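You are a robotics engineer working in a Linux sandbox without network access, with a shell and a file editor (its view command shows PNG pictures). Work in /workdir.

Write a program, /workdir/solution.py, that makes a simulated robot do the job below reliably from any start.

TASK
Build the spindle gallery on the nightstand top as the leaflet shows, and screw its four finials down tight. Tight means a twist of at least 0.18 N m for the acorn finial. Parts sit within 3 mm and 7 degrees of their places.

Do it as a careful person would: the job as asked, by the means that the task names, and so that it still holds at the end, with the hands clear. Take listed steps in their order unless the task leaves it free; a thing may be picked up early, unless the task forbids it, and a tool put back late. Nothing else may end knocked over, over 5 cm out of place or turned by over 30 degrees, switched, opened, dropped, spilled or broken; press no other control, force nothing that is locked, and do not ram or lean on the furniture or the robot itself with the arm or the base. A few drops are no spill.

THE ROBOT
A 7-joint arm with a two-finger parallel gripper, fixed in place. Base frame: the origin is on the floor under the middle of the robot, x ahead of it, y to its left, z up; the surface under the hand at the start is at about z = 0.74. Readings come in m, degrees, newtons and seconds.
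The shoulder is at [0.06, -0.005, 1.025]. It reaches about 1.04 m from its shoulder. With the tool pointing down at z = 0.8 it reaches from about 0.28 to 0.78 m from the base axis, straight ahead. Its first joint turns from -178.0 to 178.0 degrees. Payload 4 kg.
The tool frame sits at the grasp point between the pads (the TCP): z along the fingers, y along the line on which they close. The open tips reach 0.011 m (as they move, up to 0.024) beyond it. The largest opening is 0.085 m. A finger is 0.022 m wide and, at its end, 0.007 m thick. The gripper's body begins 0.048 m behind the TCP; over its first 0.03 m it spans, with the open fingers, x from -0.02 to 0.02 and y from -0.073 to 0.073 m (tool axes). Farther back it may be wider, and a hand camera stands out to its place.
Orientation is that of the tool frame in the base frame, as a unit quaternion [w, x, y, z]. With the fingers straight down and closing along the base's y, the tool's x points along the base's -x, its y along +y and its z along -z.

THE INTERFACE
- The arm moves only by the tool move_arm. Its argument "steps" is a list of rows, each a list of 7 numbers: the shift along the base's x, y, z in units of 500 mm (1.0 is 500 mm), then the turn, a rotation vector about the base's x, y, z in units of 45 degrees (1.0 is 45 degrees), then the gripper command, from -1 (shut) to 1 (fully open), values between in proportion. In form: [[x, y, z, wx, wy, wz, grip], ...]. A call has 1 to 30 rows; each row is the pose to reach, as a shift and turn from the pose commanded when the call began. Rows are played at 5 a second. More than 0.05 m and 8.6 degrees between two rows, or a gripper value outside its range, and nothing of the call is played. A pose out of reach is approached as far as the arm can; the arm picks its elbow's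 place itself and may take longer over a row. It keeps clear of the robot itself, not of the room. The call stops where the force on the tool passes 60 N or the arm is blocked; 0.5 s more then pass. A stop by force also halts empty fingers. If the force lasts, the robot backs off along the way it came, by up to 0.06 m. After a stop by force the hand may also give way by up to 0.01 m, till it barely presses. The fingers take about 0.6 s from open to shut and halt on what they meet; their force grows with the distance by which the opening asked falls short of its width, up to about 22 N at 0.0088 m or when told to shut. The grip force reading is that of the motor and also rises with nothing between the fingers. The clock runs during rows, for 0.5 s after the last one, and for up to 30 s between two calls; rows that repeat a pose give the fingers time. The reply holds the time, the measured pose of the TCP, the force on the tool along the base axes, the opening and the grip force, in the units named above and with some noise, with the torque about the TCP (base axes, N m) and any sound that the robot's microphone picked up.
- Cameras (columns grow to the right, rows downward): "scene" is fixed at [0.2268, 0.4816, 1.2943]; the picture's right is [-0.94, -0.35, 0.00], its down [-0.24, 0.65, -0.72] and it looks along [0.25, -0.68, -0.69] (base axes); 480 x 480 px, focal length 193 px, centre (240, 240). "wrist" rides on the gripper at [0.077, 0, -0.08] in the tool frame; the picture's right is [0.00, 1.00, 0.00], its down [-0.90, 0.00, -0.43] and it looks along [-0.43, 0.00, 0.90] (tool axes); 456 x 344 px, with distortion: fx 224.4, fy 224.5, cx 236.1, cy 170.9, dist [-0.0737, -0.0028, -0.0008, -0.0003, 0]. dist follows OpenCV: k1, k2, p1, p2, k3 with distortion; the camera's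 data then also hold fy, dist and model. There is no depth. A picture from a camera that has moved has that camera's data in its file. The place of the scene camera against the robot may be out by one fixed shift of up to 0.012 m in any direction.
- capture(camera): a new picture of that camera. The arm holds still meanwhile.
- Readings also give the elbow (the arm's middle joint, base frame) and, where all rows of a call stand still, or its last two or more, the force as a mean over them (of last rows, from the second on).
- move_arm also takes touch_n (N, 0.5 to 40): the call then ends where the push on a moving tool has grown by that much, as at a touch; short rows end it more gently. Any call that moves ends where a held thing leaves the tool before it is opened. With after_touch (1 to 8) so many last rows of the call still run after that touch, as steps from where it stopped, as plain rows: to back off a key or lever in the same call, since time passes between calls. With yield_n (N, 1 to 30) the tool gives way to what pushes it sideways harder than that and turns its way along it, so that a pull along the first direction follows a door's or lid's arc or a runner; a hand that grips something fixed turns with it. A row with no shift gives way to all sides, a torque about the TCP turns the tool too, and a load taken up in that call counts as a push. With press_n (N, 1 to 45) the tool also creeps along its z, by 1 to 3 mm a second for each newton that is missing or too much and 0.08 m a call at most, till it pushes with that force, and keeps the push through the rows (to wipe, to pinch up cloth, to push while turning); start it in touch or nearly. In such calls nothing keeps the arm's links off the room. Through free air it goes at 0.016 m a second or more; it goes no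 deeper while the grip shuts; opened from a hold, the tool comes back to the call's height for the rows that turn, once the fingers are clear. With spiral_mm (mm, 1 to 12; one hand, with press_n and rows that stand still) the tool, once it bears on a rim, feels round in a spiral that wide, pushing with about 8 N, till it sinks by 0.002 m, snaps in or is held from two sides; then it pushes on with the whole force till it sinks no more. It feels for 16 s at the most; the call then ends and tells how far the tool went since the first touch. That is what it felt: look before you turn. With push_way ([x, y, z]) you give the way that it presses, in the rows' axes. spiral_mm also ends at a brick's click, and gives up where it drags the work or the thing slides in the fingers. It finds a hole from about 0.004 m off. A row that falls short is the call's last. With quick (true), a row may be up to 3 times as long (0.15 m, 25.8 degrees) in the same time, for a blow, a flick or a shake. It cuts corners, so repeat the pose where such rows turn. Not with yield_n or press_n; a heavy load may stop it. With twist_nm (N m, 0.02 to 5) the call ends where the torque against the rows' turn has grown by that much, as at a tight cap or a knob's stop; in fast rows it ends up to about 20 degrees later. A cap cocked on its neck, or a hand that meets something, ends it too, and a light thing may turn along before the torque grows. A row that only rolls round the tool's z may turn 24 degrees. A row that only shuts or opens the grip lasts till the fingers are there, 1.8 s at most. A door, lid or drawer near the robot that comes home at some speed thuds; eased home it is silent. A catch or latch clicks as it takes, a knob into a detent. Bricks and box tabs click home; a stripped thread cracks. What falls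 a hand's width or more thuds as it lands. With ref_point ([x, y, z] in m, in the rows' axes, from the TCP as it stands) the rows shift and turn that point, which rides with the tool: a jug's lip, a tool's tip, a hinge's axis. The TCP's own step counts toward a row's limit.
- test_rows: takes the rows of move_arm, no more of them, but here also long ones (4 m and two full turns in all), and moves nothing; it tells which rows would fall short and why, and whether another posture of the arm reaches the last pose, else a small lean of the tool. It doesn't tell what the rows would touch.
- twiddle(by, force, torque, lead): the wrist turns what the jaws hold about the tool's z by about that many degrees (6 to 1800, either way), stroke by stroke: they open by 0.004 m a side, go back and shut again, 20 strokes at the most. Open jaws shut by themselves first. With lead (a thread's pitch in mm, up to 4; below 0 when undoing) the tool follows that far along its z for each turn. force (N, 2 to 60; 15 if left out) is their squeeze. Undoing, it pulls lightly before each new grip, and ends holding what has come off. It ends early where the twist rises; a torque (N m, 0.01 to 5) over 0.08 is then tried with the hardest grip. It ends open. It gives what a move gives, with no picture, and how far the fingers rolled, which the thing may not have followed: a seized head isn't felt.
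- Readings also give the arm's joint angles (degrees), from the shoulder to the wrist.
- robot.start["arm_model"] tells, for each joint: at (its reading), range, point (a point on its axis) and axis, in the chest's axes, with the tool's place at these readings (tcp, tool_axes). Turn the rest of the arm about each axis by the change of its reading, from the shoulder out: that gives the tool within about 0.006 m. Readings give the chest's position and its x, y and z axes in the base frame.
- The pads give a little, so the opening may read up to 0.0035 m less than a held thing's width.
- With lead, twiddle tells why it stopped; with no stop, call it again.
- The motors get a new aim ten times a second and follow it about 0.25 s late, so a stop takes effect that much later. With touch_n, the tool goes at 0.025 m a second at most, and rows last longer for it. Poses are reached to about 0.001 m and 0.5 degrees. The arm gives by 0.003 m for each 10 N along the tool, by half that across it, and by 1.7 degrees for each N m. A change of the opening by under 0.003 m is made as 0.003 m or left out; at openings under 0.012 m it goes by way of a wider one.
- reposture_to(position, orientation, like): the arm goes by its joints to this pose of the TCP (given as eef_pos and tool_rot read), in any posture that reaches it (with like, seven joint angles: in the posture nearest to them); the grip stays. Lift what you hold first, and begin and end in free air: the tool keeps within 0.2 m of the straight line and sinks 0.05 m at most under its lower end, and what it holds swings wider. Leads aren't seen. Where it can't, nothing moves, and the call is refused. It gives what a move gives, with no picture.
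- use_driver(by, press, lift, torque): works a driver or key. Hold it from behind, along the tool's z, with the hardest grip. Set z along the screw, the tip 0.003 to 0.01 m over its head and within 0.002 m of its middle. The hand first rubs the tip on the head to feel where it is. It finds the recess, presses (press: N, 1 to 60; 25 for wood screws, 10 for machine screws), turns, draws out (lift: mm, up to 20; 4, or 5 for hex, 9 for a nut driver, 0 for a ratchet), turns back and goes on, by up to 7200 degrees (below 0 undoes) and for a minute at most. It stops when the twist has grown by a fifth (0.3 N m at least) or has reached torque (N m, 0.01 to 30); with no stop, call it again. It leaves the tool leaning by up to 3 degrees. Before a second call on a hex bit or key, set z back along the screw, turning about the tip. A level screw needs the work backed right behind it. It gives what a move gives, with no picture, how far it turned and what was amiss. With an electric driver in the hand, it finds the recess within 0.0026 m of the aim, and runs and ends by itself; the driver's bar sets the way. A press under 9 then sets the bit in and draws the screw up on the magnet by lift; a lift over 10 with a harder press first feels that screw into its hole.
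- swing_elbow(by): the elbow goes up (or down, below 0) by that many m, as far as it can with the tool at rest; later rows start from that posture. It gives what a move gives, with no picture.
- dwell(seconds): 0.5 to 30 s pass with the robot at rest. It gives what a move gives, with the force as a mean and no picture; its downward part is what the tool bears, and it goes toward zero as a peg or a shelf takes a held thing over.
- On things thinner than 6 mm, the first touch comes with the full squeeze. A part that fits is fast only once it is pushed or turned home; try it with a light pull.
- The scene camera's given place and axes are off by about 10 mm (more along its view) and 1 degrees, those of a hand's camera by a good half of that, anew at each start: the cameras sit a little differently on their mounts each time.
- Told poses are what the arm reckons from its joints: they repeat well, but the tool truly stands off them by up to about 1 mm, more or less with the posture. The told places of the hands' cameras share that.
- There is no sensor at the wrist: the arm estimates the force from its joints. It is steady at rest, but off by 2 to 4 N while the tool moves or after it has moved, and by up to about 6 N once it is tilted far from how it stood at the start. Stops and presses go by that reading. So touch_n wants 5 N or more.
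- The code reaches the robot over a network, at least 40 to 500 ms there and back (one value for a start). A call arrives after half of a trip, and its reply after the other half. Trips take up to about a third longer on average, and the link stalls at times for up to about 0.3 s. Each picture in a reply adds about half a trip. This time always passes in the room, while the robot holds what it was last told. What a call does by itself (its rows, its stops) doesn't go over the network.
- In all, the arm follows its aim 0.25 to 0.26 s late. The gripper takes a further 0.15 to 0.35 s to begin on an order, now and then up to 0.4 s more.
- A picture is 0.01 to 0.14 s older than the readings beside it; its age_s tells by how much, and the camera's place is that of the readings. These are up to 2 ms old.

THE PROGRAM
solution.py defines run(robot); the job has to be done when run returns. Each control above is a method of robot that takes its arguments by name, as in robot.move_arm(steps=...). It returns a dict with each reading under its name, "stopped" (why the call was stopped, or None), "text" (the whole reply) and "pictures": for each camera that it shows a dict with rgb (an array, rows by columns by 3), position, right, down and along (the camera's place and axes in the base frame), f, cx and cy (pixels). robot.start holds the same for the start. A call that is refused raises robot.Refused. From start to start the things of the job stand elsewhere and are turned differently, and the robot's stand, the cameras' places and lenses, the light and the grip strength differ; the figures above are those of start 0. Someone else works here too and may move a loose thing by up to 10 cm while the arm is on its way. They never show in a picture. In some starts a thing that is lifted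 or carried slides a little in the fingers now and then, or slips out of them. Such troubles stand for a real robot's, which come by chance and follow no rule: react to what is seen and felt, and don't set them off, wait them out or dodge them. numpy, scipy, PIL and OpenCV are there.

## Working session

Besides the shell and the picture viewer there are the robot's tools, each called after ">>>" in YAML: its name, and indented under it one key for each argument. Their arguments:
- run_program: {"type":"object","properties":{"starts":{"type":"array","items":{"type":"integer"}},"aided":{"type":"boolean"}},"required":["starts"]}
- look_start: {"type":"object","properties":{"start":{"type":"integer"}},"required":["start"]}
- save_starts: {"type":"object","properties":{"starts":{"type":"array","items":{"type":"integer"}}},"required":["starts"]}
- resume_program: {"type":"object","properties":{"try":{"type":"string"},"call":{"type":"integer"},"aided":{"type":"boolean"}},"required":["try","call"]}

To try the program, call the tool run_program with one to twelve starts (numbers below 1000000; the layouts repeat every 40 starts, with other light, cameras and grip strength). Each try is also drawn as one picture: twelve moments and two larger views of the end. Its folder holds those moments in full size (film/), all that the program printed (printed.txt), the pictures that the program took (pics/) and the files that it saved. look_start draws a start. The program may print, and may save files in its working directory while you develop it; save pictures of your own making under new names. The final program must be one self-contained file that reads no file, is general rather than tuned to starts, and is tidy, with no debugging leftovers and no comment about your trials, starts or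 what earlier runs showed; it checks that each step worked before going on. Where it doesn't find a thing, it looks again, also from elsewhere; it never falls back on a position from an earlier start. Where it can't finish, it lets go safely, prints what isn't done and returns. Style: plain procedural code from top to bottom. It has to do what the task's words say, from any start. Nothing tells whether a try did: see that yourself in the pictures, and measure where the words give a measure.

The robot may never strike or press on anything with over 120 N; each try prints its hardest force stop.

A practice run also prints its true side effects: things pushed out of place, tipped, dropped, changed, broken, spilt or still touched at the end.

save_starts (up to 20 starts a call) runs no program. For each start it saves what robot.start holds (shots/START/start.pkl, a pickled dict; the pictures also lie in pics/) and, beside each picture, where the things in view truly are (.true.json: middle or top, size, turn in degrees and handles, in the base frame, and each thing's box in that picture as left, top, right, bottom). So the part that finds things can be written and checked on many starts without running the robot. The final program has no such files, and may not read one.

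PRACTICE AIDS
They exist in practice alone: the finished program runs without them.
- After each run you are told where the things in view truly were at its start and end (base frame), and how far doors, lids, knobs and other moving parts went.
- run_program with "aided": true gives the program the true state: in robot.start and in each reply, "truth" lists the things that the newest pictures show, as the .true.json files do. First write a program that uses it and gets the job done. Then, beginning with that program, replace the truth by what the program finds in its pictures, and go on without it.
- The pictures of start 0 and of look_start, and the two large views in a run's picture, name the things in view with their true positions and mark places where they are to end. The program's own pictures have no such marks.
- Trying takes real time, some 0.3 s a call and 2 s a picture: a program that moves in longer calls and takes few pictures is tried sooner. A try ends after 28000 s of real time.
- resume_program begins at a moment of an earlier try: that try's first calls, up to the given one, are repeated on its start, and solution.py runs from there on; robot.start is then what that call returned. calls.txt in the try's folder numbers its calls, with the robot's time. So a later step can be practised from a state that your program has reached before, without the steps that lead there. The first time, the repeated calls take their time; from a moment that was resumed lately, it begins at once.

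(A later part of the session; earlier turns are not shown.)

```bash
cd /workdir && sed -n 1300,1770p solution.py
```

```text
    """Draws a gripped part along its length until no rail of the gallery is over it."""
    rails = [goal_of(step) for step in S.built if step.kind in BOXES]
    for pull in np.outer(sorted(0.01 * np.arange(-7, 8), key=abs), unit(yaw_of(part))):
        if all(beside(rail, skin(part) + pull) > 0.002 for rail in rails):
            glide(S.aim + pull + 0.003 * UP, step=0.003, touch_n=10)
            return


def take(part, held, way):
    """Looks at a part from just above, or else from round about; then grips it and lifts it."""
    target = S.rack if part.hole else part
    approach(part, held, way)
    if not part.stray and not sight(target, [look()], least=0.45):
        if not sight(target, close_views(middle(target)), least=0.45):
            part.stray = not part.hole
            raise Trouble(f"a {part.kind} is not where it was")
        approach(part, held, way)
    for other in S.loose:
        other.pos = racked(other.hole).pos if other.hole else other.pos
    clasp(part, held, way)
    if upright(part) and not check_held(look()) and not part.stray:
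        let_go(way.width)
        raise Trouble(f"a {part.kind} was gripped at the wrong place")
    if part.stray and cloud(part)[:, 2].max() < S.bench + POST_TOP:
        draw_out(part)
    p = S.aim
    sink(p[2] + 0.012, 0.004)
    glide(*hover(p, S.aim_rot, 0.04, 0.075))


def check_held(pic, lifted=False):
    """Corrects where the held part sits in the fingers, from its hole. Returns False if a rail's hole fails to show.

    One picture gives no depth, so a post that has shifted since it was lifted is taken to have slid along the fingers.
    """
    part, rail = carried(S.held, pic.tool_pos, pic.tool_rot), S.held.kind in BOXES
    if part.kind not in ROD_HOLES:
        return True
    along, height = ROD_HOLES[part.kind]
    hole = at(part, (np.sign(S.held.rot[0, 0]) * along, 0.0), height)
    for shift in (0.0, 0.006, -0.006, 0.012, -0.012, 0.018, -0.018) if rail else (0.0,):
        found = dot(pic, hole + shift * part.rot[:, 0], 0.0033, 0.004, part.rot)
        if found is not None:
            change, ray = (found - np.array([hole, camera(pic)[0]])) @ pic.tool_rot
            if lifted and not rail:
                change -= ray * change[0] / ray[0]
            S.held.pos = S.held.pos + change * [1, not rail, 1]
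            return True
    return not rail or project(pic, hole)[1] < 28


def let_go(width):
    """Opens the fingers and rises. From a rail that stands on an edge they first draw back level, which tips it over."""
    if on_edge(S.aim_rot):
        width, S.held = girth(S.held) + 0.003, None
        set_opening(width)
        glide(S.aim + 0.0016 * UP - 0.005 * unit(heading(S.aim_rot[:, 2])), step=0.001)
        glide(S.aim - 0.013 * unit(heading(S.aim_rot[:, 2])), step=0.001)
    S.held = None
    set_opening(width)
    glide(*hover(S.aim, S.aim_rot, 0.02, 0.05), step=0.008)


def put_down(place):
    """Sets the held part down on the bench or in the rack. A finial may have turned in the fingers, so it counts as stray."""
    way = best_way(S.held, place, 0.012, obstacles())
    if way is None:
        raise Trouble(f"a place for a {place.kind} is out of reach")
    p, rot = tool_for(S.held, place, way.spin)
    travel(*hover(p, rot, 0.015, 0.035))
    if place.hole:
        sight(S.rack, [look()])
        place = racked(place.hole)
        feel_in("spindle", tool_for(S.held, place, way.spin)[0] - 0.002 * UP, rot)
    else:
        sink(p[2] + 0.008, 0.004, touch_n=7)
        sink(p[2] - 0.008, touch_n=5)
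    let_go(way.width)
    S.loose.append(place)
    if place.hole:
        straighten(place)
    else:
        move(place, (0.0, 0.0), way.spin)
        place.stray = place.stray or place.kind == "finial"


def set_down():
    """Sets the held part down in the rack or at a clear place on the bench; if no posture suits, as the upright hand has it."""
    near, turns = thing(S.held.kind, S.top.pos), (0, 45, 90, 135)
    standing = free_holes() if near.kind == "spindle" else free_places(near, thing, turns, 16)
    for place in chain(standing, free_places(near, lying if near.kind in PROFILES else tipped, turns, 16)):
        place.stray = place.stray or S.held.stray and near.kind in BOXES
        way = best_way(S.held, place, 0.02, obstacles())
        if way and way.free > 0.004:
            return put_down(place)
    spot = next(free_places(thing("post", S.top.pos), thing)).pos
    travel(spot + 0.1 * UP, orientation(azimuth(spot)))
    sink(S.bench + 0.024, 0.002, touch_n=6)
    note_fall(near.kind)
    let_go(FULL_OPEN)


def relocate(part, places):
    """Moves a part to the first of these places that a grip suits. Returns that place, or None."""
    S.loose = [other for other in S.loose if other is not part]
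    for place in places:
        grip = choose_grip(part, place)
        if grip:
            take(part, *grip)
            put_down(place)
            return place
    S.loose.append(part)
    return None


def right_rail(rail):
    """Lays a stray rail at a clear place, and looks for the face with the spindle holes.

    Unless the rail lies on that face, it is tipped a quarter turn toward it. Returns its new place, or None.
    """
    kind, angle = rail.kind, 180 if upright(rail) else 90
    places = islice(free_places(rail, thing if upright(rail) else tipped, TURNS), 60)
    rail = relocate(rail, (place for place in places if any(side_views(place))))
    if rail is None:
        return None
    S.width = FULL_OPEN
    travel(*next(side_views(rail)))
    pic = look()
    sight(rail, [pic], 6, 0.002)
    postures = [tipped(kind, middle(rail), yaw_of(rail) + turn, 0.0, angle) for turn in (0, 180)]
    facing, averted = sorted(postures, key=lambda posture: (camera(pic)[0] - posture.pos) @ posture.rot[:, 2])
    holes = at(facing, [(x, 0.0) for x in ((-0.045, 0.0, 0.045) if kind == "long rail" else (-0.024, 0.024))])
    shown = any(dot(pic, hole, 0.004, 0.005, facing.rot) is not None for hole in holes)
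    if upright(rail) and not shown:
        return rail
    vars(rail).update(vars(facing if shown else averted))
    return relocate(rail, islice(free_places(rail, partial(tipped, angle=angle - 42), TURNS), 120))


def set_aside(part, goal):
    """Moves a part to where it can be taken to its goal. A lying one is stood up, or first laid where that can be done.

    Returns its new place, or None if there was no way.
    """
    if not choose_grip(part, part):
        return None
    if part.kind in BOXES and part.stray:
        return right_rail(part)
    if upright(part):
        return relocate(part, stands(part, goal))
    S.loose = [other for other in S.loose if other is not part]
    places, cramped = list(stands(part, goal)), may_lean(part)
    beds = list(islice(free_places(part, lying, TURNS, 20), 120))
    handy = (bed for bed in beds if any(choose_grip(bed, place) for place in places[:9]))
    spare = beds[:12] if cramped or ground(middle(part)) else []
    return relocate(part, chain([] if cramped else places, islice(handy, 8), spare))


def pull_top(cost):
    """Pulls the top a short way by a bare rod's tip, to where the cost of its place is least. Returns whether it did."""
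    others = np.vstack([cloud(part) if part.kind in PROFILES else skin(part) for part in [S.rack, S.leaflet, *S.loose]])
    others = others[flat(others - S.top.pos) < 0.26]
    least, farthest = min(beside(S.top, others), 0.006) - 0.0005, max(flat(S.top.pos - S.home), 0.045)
    tips = [at(S.top, step.xy, ROD_TIP) for step in STEPS if step.kind == "finial" and step not in S.built]
    pulls = []
    for tip, size, way in product(tips, (0.008, 0.016, 0.024, 0.032), range(0, 360, 15)):
        arm, pull = (tip - S.top.pos) * [1, 1, 0], size * unit(way)
        turn = np.cross(arm, pull)[2] / (0.096 ** 2 + arm @ arm)
        moved = thing("top", S.top.pos + pull - turn * np.cross(UP, arm), yaw_of(S.top) + math.degrees(turn))
        if radius(tip) < rod_reach() and flat(moved.pos - S.home) < farthest and beside(moved, others) > least:
            pulls.append((cost(moved) + 0.15 * flat(moved.pos - S.home) + 0.02 * abs(turn), tip, pull, moved))
    _, tip, pull, moved = min(pulls, key=lambda choice: choice[0], default=(0, None, None, S.top))
    if cost(moved) > cost(S.top) - 0.001:
        return False
    yaw = min((heading(pull) + 90, heading(pull) - 90), key=lambda a: abs(wrap(a - azimuth(tip))))
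    p, rot = tip + 0.018 * UP, orientation(yaw)
    S.width = 0.022
    travel(*hover(p, rot, 0.02, 0.05))
    if glide(p, rot, 0.003, touch_n=6):
        set_opening(0.0)
        glide(p + pull, rot, 0.002, touch_n=25)
        S.top.pos, S.top.rot = moved.pos, moved.rot
    let_go(0.022)
    survey()
    return True


def make_room(part):
    """Clears the way for the fingers round a part, by moving a neighbour or else the top. Returns whether anything was moved."""
    for other in [other for other in S.loose if other is not part and not other.hole and not other.stray]:
        if flat(skin(other) - middle(part)).min() < 0.06:
            if set_aside(other, goal_of(next(step for step in STEPS if step.kind == other.kind))):
                return True
    hemmed = not part.hole and not over(S.top, middle(part)) and beside(S.top, skin(part)) < 0.012
    return hemmed and pull_top(lambda top: -min(beside(top, skin(part)), 0.022))


def drag(part):
    """Sets the shut fingertips on a stray part that no grip suits, and draws it toward the open. Returns whether it did."""
    points, heights = obstacles(part), cloud(part)[:, 2]
    crest = np.r_[middle(part)[:2], heights.max()]
    near = points[(points[:, 2] > heights.min() + 0.004) & (points[:, 2] < crest[2] + 0.06) & (flat(points - crest) < 0.2)]
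    pulls = sorted((0.03 * unit(way) for way in range(0, 360, 15)),
                   key=lambda pull: 0.2 * radius(crest + pull) - flat(near - crest - pull).min(initial=0.05))
    for pitch, pull, turn, back in product((0, 15, -15, 30, -30), pulls[:5], (0, 180, 90, -90), (0.2, 0.0, -0.2)):
        rot = orientation(heading(pull) + turn, pitch)
        p = crest - back * pull - finger_reach(0.0) * rot[:, 2]
        if all(reachable(q, rot) and room(q, rot, 0.0, points) > 0.001 for q in (p, p + pull, p + 0.02 * UP, p + 0.05 * UP)):
            S.width = 0.0
            travel(p + 0.05 * UP, rot)
            sink(p[2] + 0.008, 0.004, touch_n=7) and sink(p[2] - 0.01, touch_n=6)
            glide(S.aim + pull - 0.001 * UP, step=0.002, touch_n=15)
            sink(S.aim[2] + 0.05, 0.008)
            move(part, pull / 2, 0.0)
            return True
    return False


def check_gallery():
    """After something has fallen, makes sure that the rails are still seated, and that the other spindles stand upright."""
    sight(S.top, close_views(S.top.pos), 6)
    rails = [step for step in S.built if step.kind in BOXES]
    for rail in reversed(rails):
        S.built.remove(rail)
        check(rail)
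        S.built.append(rail)
    spindles = [step for step in S.built if step.kind == "spindle"]
    free = [step for step in spindles if not any(over(goal_of(rail), goal_of(step).pos) for rail in rails)]
    fallen = [step for step in free if not in_its_hole(goal_of(step))]
    S.built, S.shaken = [step for step in S.built if step not in fallen], bool(fallen)
    if fallen:
        raise Trouble("a spindle no longer stands in its hole")


def fetch(step):
    """Picks up a part for a step. A stray part waits till last, unless it is on the top or close by it."""
    kind, goal = step.kind, goal_of(step)
    S.margin = 0.0005
    for attempt in range(8):
        parts = sorted((part for part in S.loose if part.kind == kind), key=lambda part: (part.stray, radius(part.pos)))
        if not parts:
            raise Trouble(f"no {kind} is to be found")
        urgent = [part for part in parts if part.stray and over(S.top, middle(part), 0.05)]
        parts = [part for part in urgent if S.margin > 0 or choose_grip(part, part)] or parts
        for part in (part for part in parts if not part.stray):
            grip = (kind != "short rail" or find_notch(part)) and choose_grip(part, goal, STEEPEST[kind])
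            if grip:
                if kind in BOXES and S.shaken:
                    check_gallery()
                return take(part, *grip)
        part = inspect(parts[0]) if parts[0].stray else parts[0]
        if part is not parts[0] and not part.stray or set_aside(part, goal) or make_room(part):
            continue
        if part.stray and attempt < 4 and drag(part):
            continue
        if S.margin < 0:
            break
        S.margin = -0.004
    raise Trouble(f"no grip suits a {kind}")


# ---------------------------------------------------------------- building

PROBES = [(0.0, 0.0)] + [size * unit(a)[:2] for size, apart in ((0.0012, 60), (0.0023, 36)) for a in range(0, 360, apart)]


def line_up(step):
    """Brings the held part over the top and measures the top from there. Returns the way down to the part's place."""
    kind, xy, entry = step.kind, step.xy, ENTRIES[step.kind]
    outward = yaw_of(S.top) + heading(np.sign(xy)) if xy in RODS else None
    way = best_way(S.held, goal_of(step), entry + 0.012, obstacles(), facing=outward)
    if way is None:
        raise Trouble(f"a {kind}'s place is out of reach")
    above, rot = hover(*tool_for(S.held, goal_of(step), way.spin), entry + 0.012, entry + 0.03)
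    eye = (above + rot @ CAMERA_PLACE - S.top.pos) @ S.top.rot
    inset = {"long rail": (0.003, 0.04), "short rail": (0.04, 0.003)}.get(kind, (0.002, 0.002))
    corner = at(S.top, np.sign(eye[:2]) * (np.array(BOXES["top"][:2]) / 2 - inset))
    high = np.r_[(corner - rot @ CAMERA_PLACE)[:2], max(above[2], S.bench + 0.15)]
    back = high - 0.06 * unit(heading(rot[:, 0])) + 0.015 * UP
    pics = []
    for view in (above, high, back) if kind == "spindle" else (high, above, back):
        if view is above or reachable(view, rot) and room(view, rot, S.reply["opening"], obstacles(), S.held) > 0.01:
            travel(view, rot)
            pics.append(look())
            if sight(S.top, pics, most=0.0006):
                check_held(pics[-1], lifted=True)
                glide(np.r_[above[:2], S.aim[2]], rot)
                return way
    raise Trouble("the nightstand top does not show where it was")


def feel_in(kind, p, rot):
    """Feels for the rod or the hole round p until the held part goes on.

    The part may have slid in the fingers, so where the way in is short, a touch well beside it tells the rim's height.
    """
    rim = p[2] + ENTRIES[kind]
    depth, drop = {"post": (0.014, 0.01), "spindle": (0.0095, 0.004), "finial": (0.0095, 0.003)}.get(kind, (0.006, 0.004))
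    for probe in [(0.0, 0.0), (0.0, 0.0065)] * (ENTRIES[kind] < 0.02) + PROBES:
        settle(np.r_[p[:2] + spun(heading(rot[:, 1]) - 90)[:2, :2] @ probe, S.aim[2]], rot)
        sink(rim - depth, touch_n=6)
        if S.pos[2] < rim - drop:
            return
        rim = max(rim, S.pos[2])
        sink(max(rim + 0.003, S.pos[2] + 0.009), 0.005)
    raise Trouble(f"a {kind} does not go on")


def press_home(kind, p):
    """Slides the held part down its rods to the seat at p; where a rail catches, works it on with small shifts."""
    sink(p[2] + 0.008, 0.003, touch_n=8)
    centre = S.aim
    for shift in PROBES[:7:2] if kind in BOXES else PROBES[:1]:
        glide(np.r_[centre[:2] + 0.6 * np.array(shift), S.aim[2]])
        sink(p[2] - 0.007, touch_n=14 if kind in BOXES else 7)
        if S.pos[2] < p[2] + 0.0018:
            return
        sink(S.aim[2] + 0.002)


def twist(by, force, torque):
    """Turns what stands between the fingers. Returns whether its twist rose to the torque."""
    note(S.robot.twiddle(by=by, force=force, torque=torque, lead=1.0))
    S.aim, S.aim_rot, S.width = S.pos, S.rot, S.reply["opening"]
    return "torque" in (S.reply["stopped"] or "")


def screw_down(seat):
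    """Turns the finial down its rod. Returns whether it is proved tight, by a twist that rises again within a few degrees.

    The fingers may slide on it before the highest torque, so the proof steps down toward the one that is asked.
    """
    S.held = None
    for _ in range(2):
        for by in (900, 900, 500):
            if twist(by, 15, 0.25):
                break
        for torque in (0.25, 0.23, 0.21, 0.2, 0.2, 0.19):
            settle(seat, S.aim_rot)
            if twist(45, 22, torque) and S.reply["fingers rolled"] < 20:
                return True
    return False


def draw_near():
    """Pulls the top closer until the upright hand reaches all four rods."""
    for _ in range(6):
        if radius(at(S.top, RODS)).max() < rod_reach():
            return
        if not pull_top(lambda top: max(radius(at(top, RODS)).max(), rod_reach() - 0.005)):
            break
    raise Trouble("the far rods stay out of reach")


def fasten(step, way):
    """Brings the held part, which is on its rods or in its hole, down to its seat and lets it go."""
    p = tool_for(S.held, goal_of(step), way.spin)[0]
    if step.kind == "finial":
        if screw_down(np.r_[S.aim[:2], p[2]]):
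            S.tight.append(step)
        return let_go(S.width)
    if step.kind != "spindle":
        press_home(step.kind, p)
    let_go(way.width)


def put_in(step):
    """Puts the held part in its place. One that slips out right there is left for the check by touch."""
    try:
        way = line_up(step)
        feel_in(step.kind, *tool_for(S.held, goal_of(step), way.spin))
        fasten(step, way)
    except Trouble as trouble:
        if S.held or flat(S.pos - goal_of(step).pos) > 0.12:
            raise
        print(f"Trouble: {trouble}.")
        sink(S.aim[2] + 0.03, 0.01)


def check(step):
    """Feels whether a part is in its seat. One that stands too high is gripped again, and screwed on or else lifted off."""
    for attempt in range(3):
        part = goal_of(step)
        excess = too_high(part)
        if part.kind == "spindle" and abs(excess) > 0.0025:
            straighten(part)
            excess = too_high(part)
        if excess < -0.003:
            note_fall(part.kind)
            raise Trouble(f"a {part.kind} is not in its place")
        if excess < 0.0025 and (part.kind != "finial" or step in S.tight or attempt):
            return
        if part.kind in BOXES:
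            note_fall(part.kind)
        part.pos[2] += max(excess, 0.0)
        grip = choose_grip(part, goal_of(step), STEEPEST[part.kind])
        if grip is None:
            break
        approach(part, *grip)
        clasp(part, *grip)
        if part.kind != "finial":
            sink(S.aim[2] + ENTRIES[part.kind] + 0.012, 0.003, touch_n=15)
            break
        fasten(step, grip[1])
    raise Trouble(f"a {step.kind} does not go down to its seat")


def recover(step, regrip):
    """Looks the bench over after a mishap. A spindle may have stayed in the rack, and a held part may need a new grip."""
    taken, S.taken = S.taken, None
    if taken and taken.hole and not S.held:
        S.loose = [part for part in S.loose if part.hole != taken.hole]
        if in_its_hole(taken):
            S.loose.append(taken)
    survey()
    if S.held and (regrip or S.held.stray or S.held.kind != step.kind or S.shaken and S.held.kind in BOXES):
        set_down()


def build():
    """Does the steps in their order. After a mishap it goes on with the first one that is not done."""
    mishaps, upset = [], False
    while len(S.built) < len(STEPS):
        step = next(step for step in STEPS if step not in S.built)
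        attempt = mishaps.count(step)
        if attempt == 10:
            raise Trouble(f"a {step.kind} could not be put in its place")
        try:
            if upset:
                recover(step, attempt % 2 == 0)
            if not S.held:
                if step.kind == "finial":
                    draw_near()
                fetch(step)
            put_in(step)
            check(step)
            S.built.append(step)
            S.taken, upset = None, False
        except Exception as trouble:
            print(f"Trouble: {trouble}.")
            mishaps.append(step)
            upset = True


def withdraw():
    """Sets down what is still held, and takes the hand clear."""
    try:
        if S.held:
            set_down()
        travel(*pose_of([0.4, azimuth(S.pos), S.bench + 0.33, 0, 0, 0]))
    except Exception as trouble:
        print(f"Trouble: {trouble}.")


def run(robot):
    wake(robot)
    try:
        find_top()
        survey()
        build()
    except Exception as trouble:
        print(f"Stopped: {trouble}.")
    withdraw()
    for step in STEPS:
        if step not in S.built:
            print(f"Not done: the {step.kind} at {step.xy} on the top.")
        elif step.kind == "finial" and step not in S.tight:
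            print(f"Not proved tight: the finial at {step.xy} on the top.")
```

```bash
cd /workdir && rm -rf dev/src_v11 && cp -r src dev/src_v11 && cp solution.py dev/final_v11.py && grep -n "log(\|open(\|truth\|imwrite" solution.py; md5sum solution.py
```

```text
427:    logs = np.log(cv2.GaussianBlur(pic.rgb, (0, 0), 0.8) + 6.0)
602:    light = np.log(sample(pic.rgb, pixels, 1.0)[..., 0] + 6.0)
bdb7154be20442eb6513f0013af6d422  solution.py
```

>>> run_program:
  starts: [156,157,158,159,160,161,162,163,164,165,166,167]
  aided: false

```text
start 156: the program ran to its end; ended at 1988 s after 613 calls; force stops 0; side effects: none; picture: runs/071_start156/film.png
truly, at the start (base frame, m): nightstand top middle [0.565, 0.233, 0.787], turned -89.0 degrees; corner post middle [0.416, -0.027, 0.765], turned -66.0 degrees; corner post middle [0.558, -0.105, 0.765], turned -44.0 degrees; corner post middle [0.51, -0.084, 0.765], turned 26.0 degrees; corner post middle [0.483, -0.298, 0.765], turned 48.0 degrees; turned spindle middle [0.445, 0.43, 0.783], turned -90.0 degrees; turned spindle middle [0.49, 0.52, 0.783], turned -90.0 degrees; turned spindle middle [0.49, 0.43, 0.783], turned -90.0 degrees; turned spindle middle [0.535, 0.52, 0.783], turned -90.0 degrees; turned spindle middle [0.535, 0.475, 0.783], turned -90.0 degrees; turned spindle middle [0.535, 0.43, 0.783], turned -90.0 degrees; long rail middle [0.41, 0.2, 0.748], turned -93.0 degrees; short rail middle [0.558, -0.001, 0.748], turned 9.0 degrees; short rail middle [0.78, -0.097, 0.748], turned -167.0 degrees; acorn finial middle [0.413, -0.127, 0.755], turned -66.0 degrees; acorn finial middle [0.467, -0.179, 0.755], turned -85.0 degrees
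truly, at the end (base frame, m): nightstand top middle [0.566, 0.232, 0.787], turned -90.0 degrees; corner post middle [0.638, 0.367, 0.783], turned -20.0 degrees; corner post middle [0.494, 0.367, 0.783], turned 99.0 degrees; turned spindle middle [0.59, 0.367, 0.783], turned -109.0 degrees; turned spindle middle [0.637, 0.232, 0.783], turned -100.0 degrees; turned spindle middle [0.638, 0.322, 0.783], turned -90.0 degrees; turned spindle middle [0.638, 0.187, 0.783], turned -100.0 degrees; turned spindle middle [0.638, 0.277, 0.783], turned -90.0 degrees; turned spindle middle [0.542, 0.367, 0.783], turned -91.0 degrees; turned spindle middle [0.638, 0.142, 0.783], turned -80.0 degrees; long rail middle [0.638, 0.232, 0.816], turned -90.0 degrees; short rail middle [0.566, 0.367, 0.816], turned 0.0 degrees; short rail middle [0.566, 0.097, 0.816], turned 0.0 degrees; acorn finial middle [0.638, 0.367, 0.839], turned -25.0 degrees; acorn finial middle [0.637, 0.097, 0.839], turned -129.0 degrees; acorn finial middle [0.494, 0.367, 0.839], turned -179.0 degrees

start 157: the program ran to its end; ended at 2024 s after 592 calls; force stops 0; side effects: none; picture: runs/071_start157/film.png
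truly, at the start (base frame, m): nightstand top middle [0.282, 0.508, 0.787], turned -37.0 degrees; corner post middle [0.623, 0.294, 0.765], turned -131.0 degrees; corner post middle [0.542, 0.107, 0.765], turned 88.0 degrees; corner post middle [0.447, 0.125, 0.765], turned -108.0 degrees; corner post middle [0.441, 0.313, 0.765], turned -151.0 degrees; turned spindle middle [-0.018, 0.647, 0.783], turned -45.0 degrees; turned spindle middle [0.014, 0.615, 0.783], turned -45.0 degrees; turned spindle middle [0.046, 0.583, 0.783], turned -45.0 degrees; turned spindle middle [0.014, 0.679, 0.783], turned -45.0 degrees; turned spindle middle [0.046, 0.647, 0.783], turned -45.0 degrees; turned spindle middle [0.078, 0.615, 0.783], turned -45.0 degrees; turned spindle middle [0.046, 0.711, 0.783], turned -45.0 degrees; turned spindle middle [0.078, 0.679, 0.783], turned -45.0 degrees; turned spindle middle [0.109, 0.647, 0.783], turned -45.0 degrees; long rail middle [0.172, 0.382, 0.748], turned -48.0 degrees; short rail middle [0.715, 0.348, 0.748], turned -77.0 degrees
truly, at the end (base frame, m): nightstand top middle [0.279, 0.508, 0.787], turned -37.0 degrees; corner post middle [0.342, 0.369, 0.783], turned 112.0 degrees; corner post middle [0.127, 0.533, 0.783], turned -104.0 degrees; corner post middle [0.215, 0.648, 0.783], turned -36.0 degrees; turned spindle middle [0.186, 0.609, 0.783], turned -56.0 degrees; turned spindle middle [0.323, 0.565, 0.783], turned -47.0 degrees; turned spindle middle [0.251, 0.62, 0.783], turned -37.0 degrees; turned spindle middle [0.359, 0.538, 0.783], turned -45.0 degrees; turned spindle middle [0.287, 0.593, 0.783], turned -38.0 degrees; turned spindle middle [0.157, 0.571, 0.783], turned -48.0 degrees; turned spindle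 middle [0.394, 0.511, 0.783], turned -28.0 degrees; long rail middle [0.323, 0.566, 0.816], turned -37.0 degrees; short rail middle [0.386, 0.427, 0.816], turned 53.0 degrees; short rail middle [0.171, 0.59, 0.816], turned 53.0 degrees; acorn finial middle [0.215, 0.647, 0.839], turned 145.0 degrees; acorn finial middle [0.43, 0.484, 0.839], turned 33.0 degrees

start 158: the program ran to its end; ended at 1902 s after 627 calls; force stops 0; side effects: none; picture: runs/071_start158/film.png
truly, at the start (base frame, m): nightstand top middle [0.479, 0.226, 0.787], turned -92.0 degrees; corner post middle [0.692, -0.201, 0.765], turned 63.0 degrees; corner post middle [0.533, -0.11, 0.765], turned 153.0 degrees; corner post middle [0.281, -0.03, 0.765], turned 127.0 degrees; corner post middle [0.45, -0.112, 0.765], turned 83.0 degrees; turned spindle middle [0.345, 0.52, 0.783], turned -90.0 degrees; turned spindle middle [0.345, 0.475, 0.783], turned -90.0 degrees; turned spindle middle [0.345, 0.43, 0.783], turned -90.0 degrees; turned spindle middle [0.39, 0.52, 0.783], turned -90.0 degrees; turned spindle middle [0.39, 0.475, 0.783], turned -90.0 degrees; turned spindle middle [0.39, 0.43, 0.783], turned -90.0 degrees; turned spindle middle [0.435, 0.52, 0.783], turned -90.0 degrees; turned spindle middle [0.435, 0.475, 0.783], turned -90.0 degrees; turned spindle middle [0.435, 0.43, 0.783], turned -90.0 degrees; long rail middle [0.33, 0.24, 0.748], turned -85.0 degrees; short rail middle [0.4, 0.003, 0.748], turned -26.0 degrees
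truly, at the end (base frame, m): nightstand top middle [0.476, 0.226, 0.787], turned -93.0 degrees; corner post middle [0.396, 0.096, 0.783], turned -67.0 degrees; corner post middle [0.411, 0.366, 0.783], turned -72.0 degrees; turned spindle middle [0.508, 0.36, 0.783], turned -103.0 degrees; turned spindle middle [0.46, 0.363, 0.783], turned -103.0 degrees; long rail middle [0.548, 0.223, 0.816], turned -93.0 degrees; short rail middle [0.484, 0.362, 0.816], turned -3.0 degrees; short rail middle [0.468, 0.091, 0.816], turned -3.0 degrees; acorn finial middle [0.396, 0.096, 0.839], turned -55.0 degrees; acorn finial middle [0.54, 0.087, 0.839], turned 99.0 degrees; acorn finial middle [0.412, 0.365, 0.839], turned -107.0 degrees; acorn finial middle [0.555, 0.357, 0.839], turned -176.0 degrees; leaflet middle [0.754, 0.09, 0.873], turned -85.0 degrees

start 159: the program ran to its end; ended at 1958 s after 632 calls; force stops 0; side effects: none; picture: runs/071_start159/film.png
truly, at the start (base frame, m): nightstand top middle [0.295, 0.533, 0.787], turned -52.0 degrees; corner post middle [0.673, 0.468, 0.765], turned 157.0 degrees; corner post middle [0.667, 0.391, 0.765], turned 106.0 degrees; corner post middle [0.534, 0.035, 0.765], turned 79.0 degrees; corner post middle [0.259, 0.285, 0.765], turned -106.0 degrees; turned spindle middle [-0.018, 0.647, 0.783], turned -45.0 degrees; turned spindle middle [0.014, 0.615, 0.783], turned -45.0 degrees; turned spindle middle [0.046, 0.583, 0.783], turned -45.0 degrees; turned spindle middle [0.014, 0.679, 0.783], turned -45.0 degrees; turned spindle middle [0.046, 0.647, 0.783], turned -45.0 degrees; turned spindle middle [0.078, 0.615, 0.783], turned -45.0 degrees; turned spindle middle [0.046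, 0.711, 0.783], turned -45.0 degrees; turned spindle middle [0.078, 0.679, 0.783], turned -45.0 degrees; turned spindle middle [0.109, 0.647, 0.783], turned -45.0 degrees; long rail middle [0.204, 0.416, 0.748], turned 139.0 degrees; short rail middle [0.412, 0.345, 0.748], turned 52.0 degrees
truly, at the end (base frame, m): nightstand top middle [0.298, 0.519, 0.787], turned -51.0 degrees; corner post middle [0.158, 0.58, 0.783], turned -121.0 degrees; corner post middle [0.27, 0.67, 0.783], turned -86.0 degrees; turned spindle middle [0.232, 0.64, 0.783], turned -60.0 degrees; turned spindle middle [0.354, 0.565, 0.783], turned -60.0 degrees; turned spindle middle [0.298, 0.635, 0.783], turned -51.0 degrees; turned spindle middle [0.382, 0.53, 0.783], turned -61.0 degrees; turned spindle middle [0.326, 0.599, 0.783], turned -52.0 degrees; turned spindle middle [0.195, 0.61, 0.783], turned -57.0 degrees; turned spindle middle [0.411, 0.494, 0.783], turned -42.0 degrees; long rail middle [0.354, 0.565, 0.816], turned 129.0 degrees; short rail middle [0.383, 0.414, 0.816], turned 39.0 degrees; short rail middle [0.214, 0.625, 0.816], turned 39.0 degrees; acorn finial middle [0.27, 0.67, 0.839], turned 24.0 degrees; acorn finial middle [0.157, 0.579, 0.839], turned 42.0 degrees; acorn finial middle [0.439, 0.459, 0.839], turned -1.0 degrees
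Trouble: the grip missed a finial.

start 160: the program ran to its end; ended at 2026 s after 604 calls; force stops 0; side effects: none; picture: runs/071_start160/film.png
truly, at the start (base frame, m): nightstand top middle [0.492, 0.109, 0.787], turned -94.0 degrees; corner post middle [0.529, -0.34, 0.765], turned 30.0 degrees; corner post middle [0.313, -0.436, 0.765], turned -121.0 degrees; corner post middle [0.277, -0.248, 0.765], turned 37.0 degrees; corner post middle [0.319, -0.071, 0.765], turned 179.0 degrees; turned spindle middle [0.345, 0.42, 0.783], turned -90.0 degrees; turned spindle middle [0.345, 0.375, 0.783], turned -90.0 degrees; turned spindle middle [0.345, 0.33, 0.783], turned -90.0 degrees; turned spindle middle [0.39, 0.42, 0.783], turned -90.0 degrees; turned spindle middle [0.39, 0.375, 0.783], turned -90.0 degrees; turned spindle middle [0.39, 0.33, 0.783], turned -90.0 degrees; turned spindle middle [0.435, 0.42, 0.783], turned -90.0 degrees; turned spindle middle [0.435, 0.375, 0.783], turned -90.0 degrees; turned spindle middle [0.435, 0.33, 0.783], turned -90.0 degrees; long rail middle [0.33, 0.109, 0.748], turned -77.0 degrees; short rail middle [0.433, -0.094, 0.748], turned -2.0 degrees
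truly, at the end (base frame, m): nightstand top middle [0.49, 0.111, 0.787], turned -95.0 degrees; corner post middle [0.408, -0.018, 0.783], turned -80.0 degrees; corner post middle [0.43, 0.252, 0.783], turned 68.0 degrees; corner post middle [0.574, 0.24, 0.783], turned -136.0 degrees; turned spindle middle [0.526, 0.244, 0.783], turned -114.0 degrees; turned spindle middle [0.503, -0.025, 0.783], turned -144.0 degrees; turned spindle middle [0.478, 0.248, 0.783], turned -114.0 degrees; long rail middle [0.562, 0.106, 0.816], turned -95.0 degrees; short rail middle [0.502, 0.246, 0.816], turned -4.0 degrees; short rail middle [0.479, -0.023, 0.816], turned -5.0 degrees; acorn finial middle [0.573, 0.24, 0.839], turned 154.0 degrees; acorn finial middle [0.407, -0.017, 0.839], turned 164.0 degrees; acorn finial middle [0.43, 0.252, 0.839], turned 47.0 degrees; acorn finial middle [0.551, -0.029, 0.839], turned 18.0 degrees; leaflet middle [0.764, 0.07, 0.873], turned -85.0 degrees

start 161: the program ran to its end; ended at 2420 s after 796 calls; force stops 0; side effects: none; picture: runs/071_start161/film.png
truly, at the start (base frame, m): nightstand top middle [0.302, 0.55, 0.787], turned -40.0 degrees; corner post middle [0.456, 0.225, 0.765], turned -20.0 degrees; corner post middle [0.35, 0.26, 0.765], turned 54.0 degrees; corner post middle [0.486, 0.289, 0.765], turned 31.0 degrees; corner post middle [0.592, 0.185, 0.765], turned -163.0 degrees; turned spindle middle [0.017, 0.682, 0.783], turned -45.0 degrees; turned spindle middle [0.049, 0.651, 0.783], turned -45.0 degrees; turned spindle middle [0.049, 0.714, 0.783], turned -45.0 degrees; turned spindle middle [0.081, 0.682, 0.783], turned -45.0 degrees; turned spindle middle [0.113, 0.651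, 0.783], turned -45.0 degrees; turned spindle middle [0.081, 0.746, 0.783], turned -45.0 degrees; turned spindle middle [0.113, 0.714, 0.783], turned -45.0 degrees; turned spindle middle [0.145, 0.682, 0.783], turned -45.0 degrees; long rail middle [0.233, 0.407, 0.748], turned -41.0 degrees; short rail middle [0.561, 0.413, 0.748], turned -155.0 degrees; short rail middle [0.704, 0.222, 0.748], turned 53.0 degrees
truly, at the end (base frame, m): nightstand top middle [0.308, 0.537, 0.787], turned -39.0 degrees; corner post middle [0.249, 0.679, 0.783], turned 86.0 degrees; corner post middle [0.158, 0.567, 0.783], turned 149.0 degrees; turned spindle middle [0.424, 0.536, 0.783], turned -38.0 degrees; turned spindle middle [0.319, 0.621, 0.783], turned -49.0 degrees; turned spindle middle [0.284, 0.65, 0.783], turned -30.0 degrees; turned spindle middle [0.189, 0.604, 0.783], turned -59.0 degrees; turned spindle middle [0.389, 0.565, 0.783], turned -41.0 degrees; turned spindle middle [0.354, 0.593, 0.783], turned -39.0 degrees; turned spindle middle [0.219, 0.641, 0.783], turned -50.0 degrees; long rail middle [0.354, 0.593, 0.816], turned -39.0 degrees; short rail middle [0.204, 0.623, 0.816], turned 51.0 degrees; short rail middle [0.413, 0.452, 0.816], turned 51.0 degrees; acorn finial middle [0.459, 0.507, 0.839], turned 16.0 degrees; acorn finial middle [0.25, 0.678, 0.839], turned -170.0 degrees; acorn finial middle [0.158, 0.567, 0.839], turned -17.0 degrees
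Trouble: a post slipped out of the fingers.
Trouble: a post is not in its place.
Trouble: a post slipped out of the fingers.

start 162: the program ran to its end; ended at 2021 s after 679 calls; force stops 0; side effects: none; picture: runs/071_start162/film.png
truly, at the start (base frame, m): nightstand top middle [0.554, 0.22, 0.787], turned -93.0 degrees; corner post middle [0.536, -0.158, 0.765], turned -36.0 degrees; corner post middle [0.615, -0.175, 0.765], turned 22.0 degrees; corner post middle [0.683, 0.113, 0.765], turned -140.0 degrees; corner post middle [0.473, -0.082, 0.765], turned 88.0 degrees; turned spindle middle [0.445, 0.52, 0.783], turned -90.0 degrees; turned spindle middle [0.445, 0.475, 0.783], turned -90.0 degrees; turned spindle middle [0.445, 0.43, 0.783], turned -90.0 degrees; turned spindle middle [0.49, 0.52, 0.783], turned -90.0 degrees; turned spindle middle [0.49, 0.475, 0.783], turned -90.0 degrees; turned spindle middle [0.49, 0.43, 0.783], turned -90.0 degrees; turned spindle middle [0.535, 0.52, 0.783], turned -90.0 degrees; turned spindle middle [0.535, 0.475, 0.783], turned -90.0 degrees; turned spindle middle [0.535, 0.43, 0.783], turned -90.0 degrees; long rail middle [0.403, 0.192, 0.748], turned -96.0 degrees; short rail middle [0.487, -0.255, 0.748], turned 94.0 degrees
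truly, at the end (base frame, m): nightstand top middle [0.555, 0.221, 0.787], turned -93.0 degrees; corner post middle [0.491, 0.361, 0.783], turned 166.0 degrees; corner post middle [0.475, 0.091, 0.783], turned 13.0 degrees; corner post middle [0.635, 0.352, 0.783], turned 139.0 degrees; turned spindle middle [0.587, 0.355, 0.783], turned -103.0 degrees; turned spindle middle [0.626, 0.217, 0.783], turned -103.0 degrees; turned spindle middle [0.632, 0.307, 0.783], turned -93.0 degrees; turned spindle middle [0.624, 0.172, 0.783], turned -103.0 degrees; turned spindle middle [0.629, 0.262, 0.783], turned -103.0 degrees; turned spindle middle [0.539, 0.358, 0.783], turned -102.0 degrees; turned spindle middle [0.621, 0.128, 0.783], turned -84.0 degrees; long rail middle [0.627, 0.217, 0.816], turned -93.0 degrees; short rail middle [0.547, 0.087, 0.816], turned -3.0 degrees; short rail middle [0.563, 0.356, 0.816], turned -3.0 degrees; acorn finial middle [0.491, 0.36, 0.839], turned 126.0 degrees; acorn finial middle [0.634, 0.352, 0.839], turned 126.0 degrees
Trouble: something is in the way at a short rail.

start 163: the program ran to its end; ended at 2469 s after 818 calls; force stops 0; side effects: none; picture: runs/071_start163/film.png
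truly, at the start (base frame, m): nightstand top middle [0.295, 0.553, 0.787], turned -42.0 degrees; corner post middle [0.422, 0.262, 0.765], turned 44.0 degrees; corner post middle [0.594, 0.457, 0.765], turned 145.0 degrees; corner post middle [0.511, 0.186, 0.765], turned 25.0 degrees; corner post middle [0.385, 0.313, 0.765], turned -179.0 degrees; turned spindle middle [0.017, 0.682, 0.783], turned -45.0 degrees; turned spindle middle [0.049, 0.651, 0.783], turned -45.0 degrees; turned spindle middle [0.081, 0.619, 0.783], turned -45.0 degrees; turned spindle middle [0.049, 0.714, 0.783], turned -45.0 degrees; turned spindle middle [0.081, 0.682, 0.783], turned -45.0 degrees; turned spindle middle [0.113, 0.651, 0.783], turned -45.0 degrees; turned spindle middle [0.081, 0.746, 0.783], turned -45.0 degrees; turned spindle middle [0.113, 0.714, 0.783], turned -45.0 degrees; turned spindle middle [0.145, 0.682, 0.783], turned -45.0 degrees; long rail middle [0.22, 0.433, 0.748], turned -45.0 degrees; short rail middle [0.498, 0.568, 0.748], turned 118.0 degrees
truly, at the end (base frame, m): nightstand top middle [0.291, 0.541, 0.787], turned -38.0 degrees; corner post middle [0.228, 0.681, 0.783], turned 99.0 degrees; corner post middle [0.141, 0.567, 0.783], turned -175.0 degrees; turned spindle middle [0.407, 0.543, 0.783], turned -36.0 degrees; turned spindle middle [0.3, 0.626, 0.783], turned -47.0 degrees; turned spindle middle [0.264, 0.653, 0.783], turned -29.0 degrees; turned spindle middle [0.17, 0.605, 0.783], turned -55.0 degrees; turned spindle middle [0.371, 0.571, 0.783], turned -41.0 degrees; turned spindle middle [0.336, 0.598, 0.783], turned -39.0 degrees; turned spindle middle [0.199, 0.643, 0.783], turned -49.0 degrees; long rail middle [0.335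, 0.598, 0.816], turned -38.0 degrees; short rail middle [0.398, 0.459, 0.816], turned 52.0 degrees; short rail middle [0.184, 0.624, 0.816], turned 52.0 degrees; acorn finial middle [0.229, 0.681, 0.839], turned 126.0 degrees; acorn finial middle [0.141, 0.567, 0.839], turned 41.0 degrees; acorn finial middle [0.354, 0.402, 0.839], turned 20.0 degrees
Trouble: a spindle slipped out of the fingers.
Trouble: the grip missed a finial.

start 164: the program ran to its end; ended at 2191 s after 668 calls; force stops 0; side effects: none; picture: runs/071_start164/film.png
truly, at the start (base frame, m): nightstand top middle [0.302, 0.498, 0.787], turned -48.0 degrees; corner post middle [0.585, 0.425, 0.765], turned 7.0 degrees; corner post middle [0.612, 0.062, 0.765], turned -151.0 degrees; corner post middle [0.48, 0.503, 0.765], turned -69.0 degrees; corner post middle [0.513, 0.245, 0.765], turned 129.0 degrees; turned spindle middle [-0.018, 0.647, 0.783], turned -45.0 degrees; turned spindle middle [0.014, 0.615, 0.783], turned -45.0 degrees; turned spindle middle [0.046, 0.583, 0.783], turned -45.0 degrees; turned spindle middle [0.014, 0.679, 0.783], turned -45.0 degrees; turned spindle middle [0.046, 0.647, 0.783], turned -45.0 degrees; turned spindle middle [0.046, 0.711, 0.783], turned -45.0 degrees; turned spindle middle [0.078, 0.679, 0.783], turned -45.0 degrees; long rail middle [0.168, 0.403, 0.748], turned 132.0 degrees; short rail middle [0.623, 0.163, 0.748], turned -150.0 degrees; short rail middle [0.458, 0.343, 0.748], turned -113.0 degrees; acorn finial middle [0.714, 0.334, 0.755], turned 149.0 degrees
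truly, at the end (base frame, m): nightstand top middle [0.301, 0.498, 0.787], turned -48.0 degrees; corner post middle [0.157, 0.551, 0.783], turned 54.0 degrees; corner post middle [0.264, 0.647, 0.783], turned -173.0 degrees; turned spindle middle [0.229, 0.615, 0.783], turned -66.0 degrees; turned spindle middle [0.354, 0.547, 0.783], turned -58.0 degrees; turned spindle middle [0.294, 0.613, 0.783], turned -47.0 degrees; turned spindle middle [0.384, 0.513, 0.783], turned -57.0 degrees; turned spindle middle [0.324, 0.58, 0.783], turned -48.0 degrees; turned spindle middle [0.193, 0.583, 0.783], turned -59.0 degrees; turned spindle middle [0.414, 0.48, 0.783], turned -38.0 degrees; long rail middle [0.354, 0.547, 0.816], turned 132.0 degrees; short rail middle [0.391, 0.398, 0.816], turned 42.0 degrees; short rail middle [0.211, 0.599, 0.816], turned 42.0 degrees; acorn finial middle [0.338, 0.35, 0.839], turned 132.0 degrees; acorn finial middle [0.264, 0.647, 0.839], turned 163.0 degrees; acorn finial middle [0.445, 0.446, 0.839], turned 141.0 degrees

start 165: the program ran to its end; ended at 2226 s after 726 calls; force stops 0; side effects: none; picture: runs/071_start165/film.png
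truly, at the start (base frame, m): nightstand top middle [0.429, 0.506, 0.787], turned -40.0 degrees; corner post middle [0.467, 0.244, 0.765], turned 173.0 degrees; corner post middle [0.873, 0.336, 0.765], turned 161.0 degrees; corner post middle [0.674, 0.421, 0.765], turned 134.0 degrees; corner post middle [0.616, 0.177, 0.765], turned 109.0 degrees; turned spindle middle [0.123, 0.647, 0.783], turned -45.0 degrees; turned spindle middle [0.155, 0.615, 0.783], turned -45.0 degrees; turned spindle middle [0.187, 0.583, 0.783], turned -45.0 degrees; turned spindle middle [0.155, 0.679, 0.783], turned -45.0 degrees; turned spindle middle [0.187, 0.647, 0.783], turned -45.0 degrees; turned spindle middle [0.219, 0.615, 0.783], turned -45.0 degrees; turned spindle middle [0.187, 0.711, 0.783], turned -45.0 degrees; turned spindle middle [0.219, 0.679, 0.783], turned -45.0 degrees; turned spindle middle [0.251, 0.647, 0.783], turned -45.0 degrees; long rail middle [0.32, 0.403, 0.748], turned 132.0 degrees; short rail middle [0.58, 0.355, 0.748], turned 41.0 degrees
truly, at the end (base frame, m): nightstand top middle [0.439, 0.487, 0.787], turned -40.0 degrees; corner post middle [0.382, 0.63, 0.783], turned -132.0 degrees; corner post middle [0.496, 0.345, 0.783], turned 14.0 degrees; corner post middle [0.289, 0.519, 0.783], turned -75.0 degrees; turned spindle middle [0.45, 0.572, 0.783], turned -51.0 degrees; turned spindle middle [0.416, 0.601, 0.783], turned -29.0 degrees; turned spindle middle [0.32, 0.556, 0.783], turned -60.0 degrees; turned spindle middle [0.351, 0.593, 0.783], turned -61.0 degrees; long rail middle [0.485, 0.543, 0.816], turned 140.0 degrees; short rail middle [0.542, 0.401, 0.816], turned 50.0 degrees; short rail middle [0.335, 0.575, 0.816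], turned 50.0 degrees; acorn finial middle [0.289, 0.519, 0.839], turned -74.0 degrees; acorn finial middle [0.496, 0.345, 0.839], turned 92.0 degrees; acorn finial middle [0.588, 0.455, 0.839], turned 74.0 degrees; acorn finial middle [0.382, 0.629, 0.839], turned 162.0 degrees
Trouble: the nightstand top does not show where it was.
Trouble: the nightstand top does not show where it was.

start 166: the program ran to its end; ended at 2279 s after 739 calls; force stops 0; side effects: none; picture: runs/071_start166/film.png
truly, at the start (base frame, m): nightstand top middle [0.433, 0.54, 0.787], turned 145.0 degrees; corner post middle [0.58, 0.109, 0.765], turned 27.0 degrees; corner post middle [0.478, 0.257, 0.765], turned -107.0 degrees; corner post middle [0.76, 0.349, 0.765], turned 109.0 degrees; corner post middle [0.534, 0.17, 0.765], turned -30.0 degrees; turned spindle middle [0.124, 0.647, 0.783], turned -45.0 degrees; turned spindle middle [0.156, 0.679, 0.783], turned -45.0 degrees; turned spindle middle [0.187, 0.711, 0.783], turned -45.0 degrees; long rail middle [0.255, 0.447, 0.748], turned -45.0 degrees; short rail middle [0.616, 0.398, 0.748], turned 58.0 degrees; short rail middle [0.68, 0.357, 0.748], turned 57.0 degrees; acorn finial middle [0.723, 0.215, 0.755], turned 86.0 degrees; acorn finial middle [0.809, 0.134, 0.755], turned -17.0 degrees; acorn finial middle [0.61, 0.223, 0.755], turned 38.0 degrees; acorn finial middle [0.504, 0.32, 0.755], turned 29.0 degrees
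truly, at the end (base frame, m): nightstand top middle [0.416, 0.5, 0.787], turned 144.0 degrees; corner post middle [0.568, 0.478, 0.783], turned 27.0 degrees; corner post middle [0.482, 0.362, 0.783], turned 130.0 degrees; corner post middle [0.265, 0.521, 0.783], turned 130.0 degrees; turned spindle middle [0.539, 0.439, 0.783], turned -87.0 degrees; turned spindle middle [0.511, 0.4, 0.783], turned -87.0 degrees; long rail middle [0.373, 0.442, 0.816], turned -36.0 degrees; short rail middle [0.525, 0.42, 0.816], turned -126.0 degrees; short rail middle [0.307, 0.58, 0.816], turned -126.0 degrees; acorn finial middle [0.567, 0.478, 0.839], turned 99.0 degrees; acorn finial middle [0.35, 0.638, 0.839], turned 5.0 degrees; acorn finial middle [0.264, 0.522, 0.839], turned 174.0 degrees; acorn finial middle [0.482, 0.362, 0.839], turned 147.0 degrees
Trouble: a finial is not where it was.

start 167: the program ran to its end; ended at 1843 s after 582 calls; force stops 0; side effects: none; picture: runs/071_start167/film.png
truly, at the start (base frame, m): nightstand top middle [0.477, 0.173, 0.787], turned -90.0 degrees; corner post middle [0.543, -0.129, 0.765], turned -107.0 degrees; corner post middle [0.622, -0.3, 0.765], turned -60.0 degrees; corner post middle [0.487, -0.209, 0.765], turned 131.0 degrees; corner post middle [0.346, -0.257, 0.765], turned 105.0 degrees; turned spindle middle [0.395, 0.47, 0.783], turned -90.0 degrees; turned spindle middle [0.395, 0.425, 0.783], turned -90.0 degrees; turned spindle middle [0.395, 0.38, 0.783], turned -90.0 degrees; turned spindle middle [0.44, 0.47, 0.783], turned -90.0 degrees; turned spindle middle [0.44, 0.425, 0.783], turned -90.0 degrees; turned spindle middle [0.44, 0.38, 0.783], turned -90.0 degrees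; turned spindle middle [0.485, 0.47, 0.783], turned -90.0 degrees; turned spindle middle [0.485, 0.425, 0.783], turned -90.0 degrees; turned spindle middle [0.485, 0.38, 0.783], turned -90.0 degrees; long rail middle [0.334, 0.219, 0.748], turned -87.0 degrees; short rail middle [0.516, -0.059, 0.748], turned -1.0 degrees
truly, at the end (base frame, m): nightstand top middle [0.474, 0.174, 0.787], turned -91.0 degrees; corner post middle [0.404, 0.31, 0.783], turned 35.0 degrees; corner post middle [0.401, 0.04, 0.783], turned -176.0 degrees; corner post middle [0.545, 0.038, 0.783], turned 110.0 degrees; corner post middle [0.548, 0.308, 0.783], turned -174.0 degrees; turned spindle middle [0.5, 0.309, 0.783], turned -110.0 degrees; turned spindle middle [0.547, 0.173, 0.783], turned -100.0 degrees; turned spindle middle [0.548, 0.263, 0.783], turned -90.0 degrees; turned spindle middle [0.547, 0.218, 0.783], turned -92.0 degrees; turned spindle middle [0.448, 0.039, 0.783], turned -131.0 degrees; turned spindle middle [0.452, 0.309, 0.783], turned -91.0 degrees; long rail middle [0.547, 0.173, 0.816], turned 89.0 degrees; short rail middle [0.473, 0.039, 0.816], turned 0.0 degrees; short rail middle [0.476, 0.309, 0.816], turned -1.0 degrees; acorn finial middle [0.404, 0.31, 0.839], turned -66.0 degrees; acorn finial middle [0.548, 0.308, 0.839], turned 65.0 degrees
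```

```bash
cd /workdir && grep -l "Not \(done\|proved\)\|Stopped" runs/071*/printed.txt; for d in runs/071_*; do echo "$d: $(cat $d/printed.txt | tr '\n' ' ')"; done; cat dev/ends.py; python3 dev/ends.py 071; ls runs/071_start156 runs/071_start156/film; head -5 runs/071_start156/calls.txt | cut -c1-300
```

```text
runs/071_start156: 
runs/071_start157: 
runs/071_start158: 
runs/071_start159: Trouble: the grip missed a finial. 
runs/071_start160: 
runs/071_start161: Trouble: a post slipped out of the fingers. Trouble: a post is not in its place. Trouble: a post slipped out of the fingers. 
runs/071_start162: Trouble: something is in the way at a short rail. 
runs/071_start163: Trouble: a spindle slipped out of the fingers. Trouble: the grip missed a finial. 
runs/071_start164: 
runs/071_start165: Trouble: the nightstand top does not show where it was. Trouble: the nightstand top does not show where it was. 
runs/071_start166: Trouble: a finial is not where it was. 
runs/071_start167: 
import sys,glob,cv2,numpy as np
ims=[]
for d in sorted(glob.glob(f'/workdir/runs/{sys.argv[1]}_start*')):
    f=sorted(glob.glob(d+'/film/*'))[-1]
    im=cv2.imread(f); h,w=im.shape[:2]
    im=cv2.resize(im[int(h*.27):int(h*.87),int(w*.2):int(w*.9)],None,fx=1.5*480/w,fy=1.5*480/w,interpolation=cv2.INTER_CUBIC)
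    cv2.putText(im,d.split('_')[-1],(3,16),0,0.6,(0,0,255),2); ims.append(im)
while len(ims)%4: ims.append(ims[0]*0)
cv2.imwrite('/workdir/dev/o.png',np.vstack([np.hstack(ims[i:i+4]) for i in range(0,len(ims),4)]))
runs/071_start156:
calls.txt
film
film.png
pics
printed.txt
solution.py

runs/071_start156/film:
00_0s.png
01_45s.png
02_118s.png
03_173s.png
04_282s.png
05_394s.png
06_611s.png
07_843s.png
08_1091s.png
09_1340s.png
10_1719s.png
11_1988s.png
1 4.2 s move_arm
2 7.6 s move_arm
3 7.8 s capture
4 10.3 s move_arm
5 10.6 s capture
```

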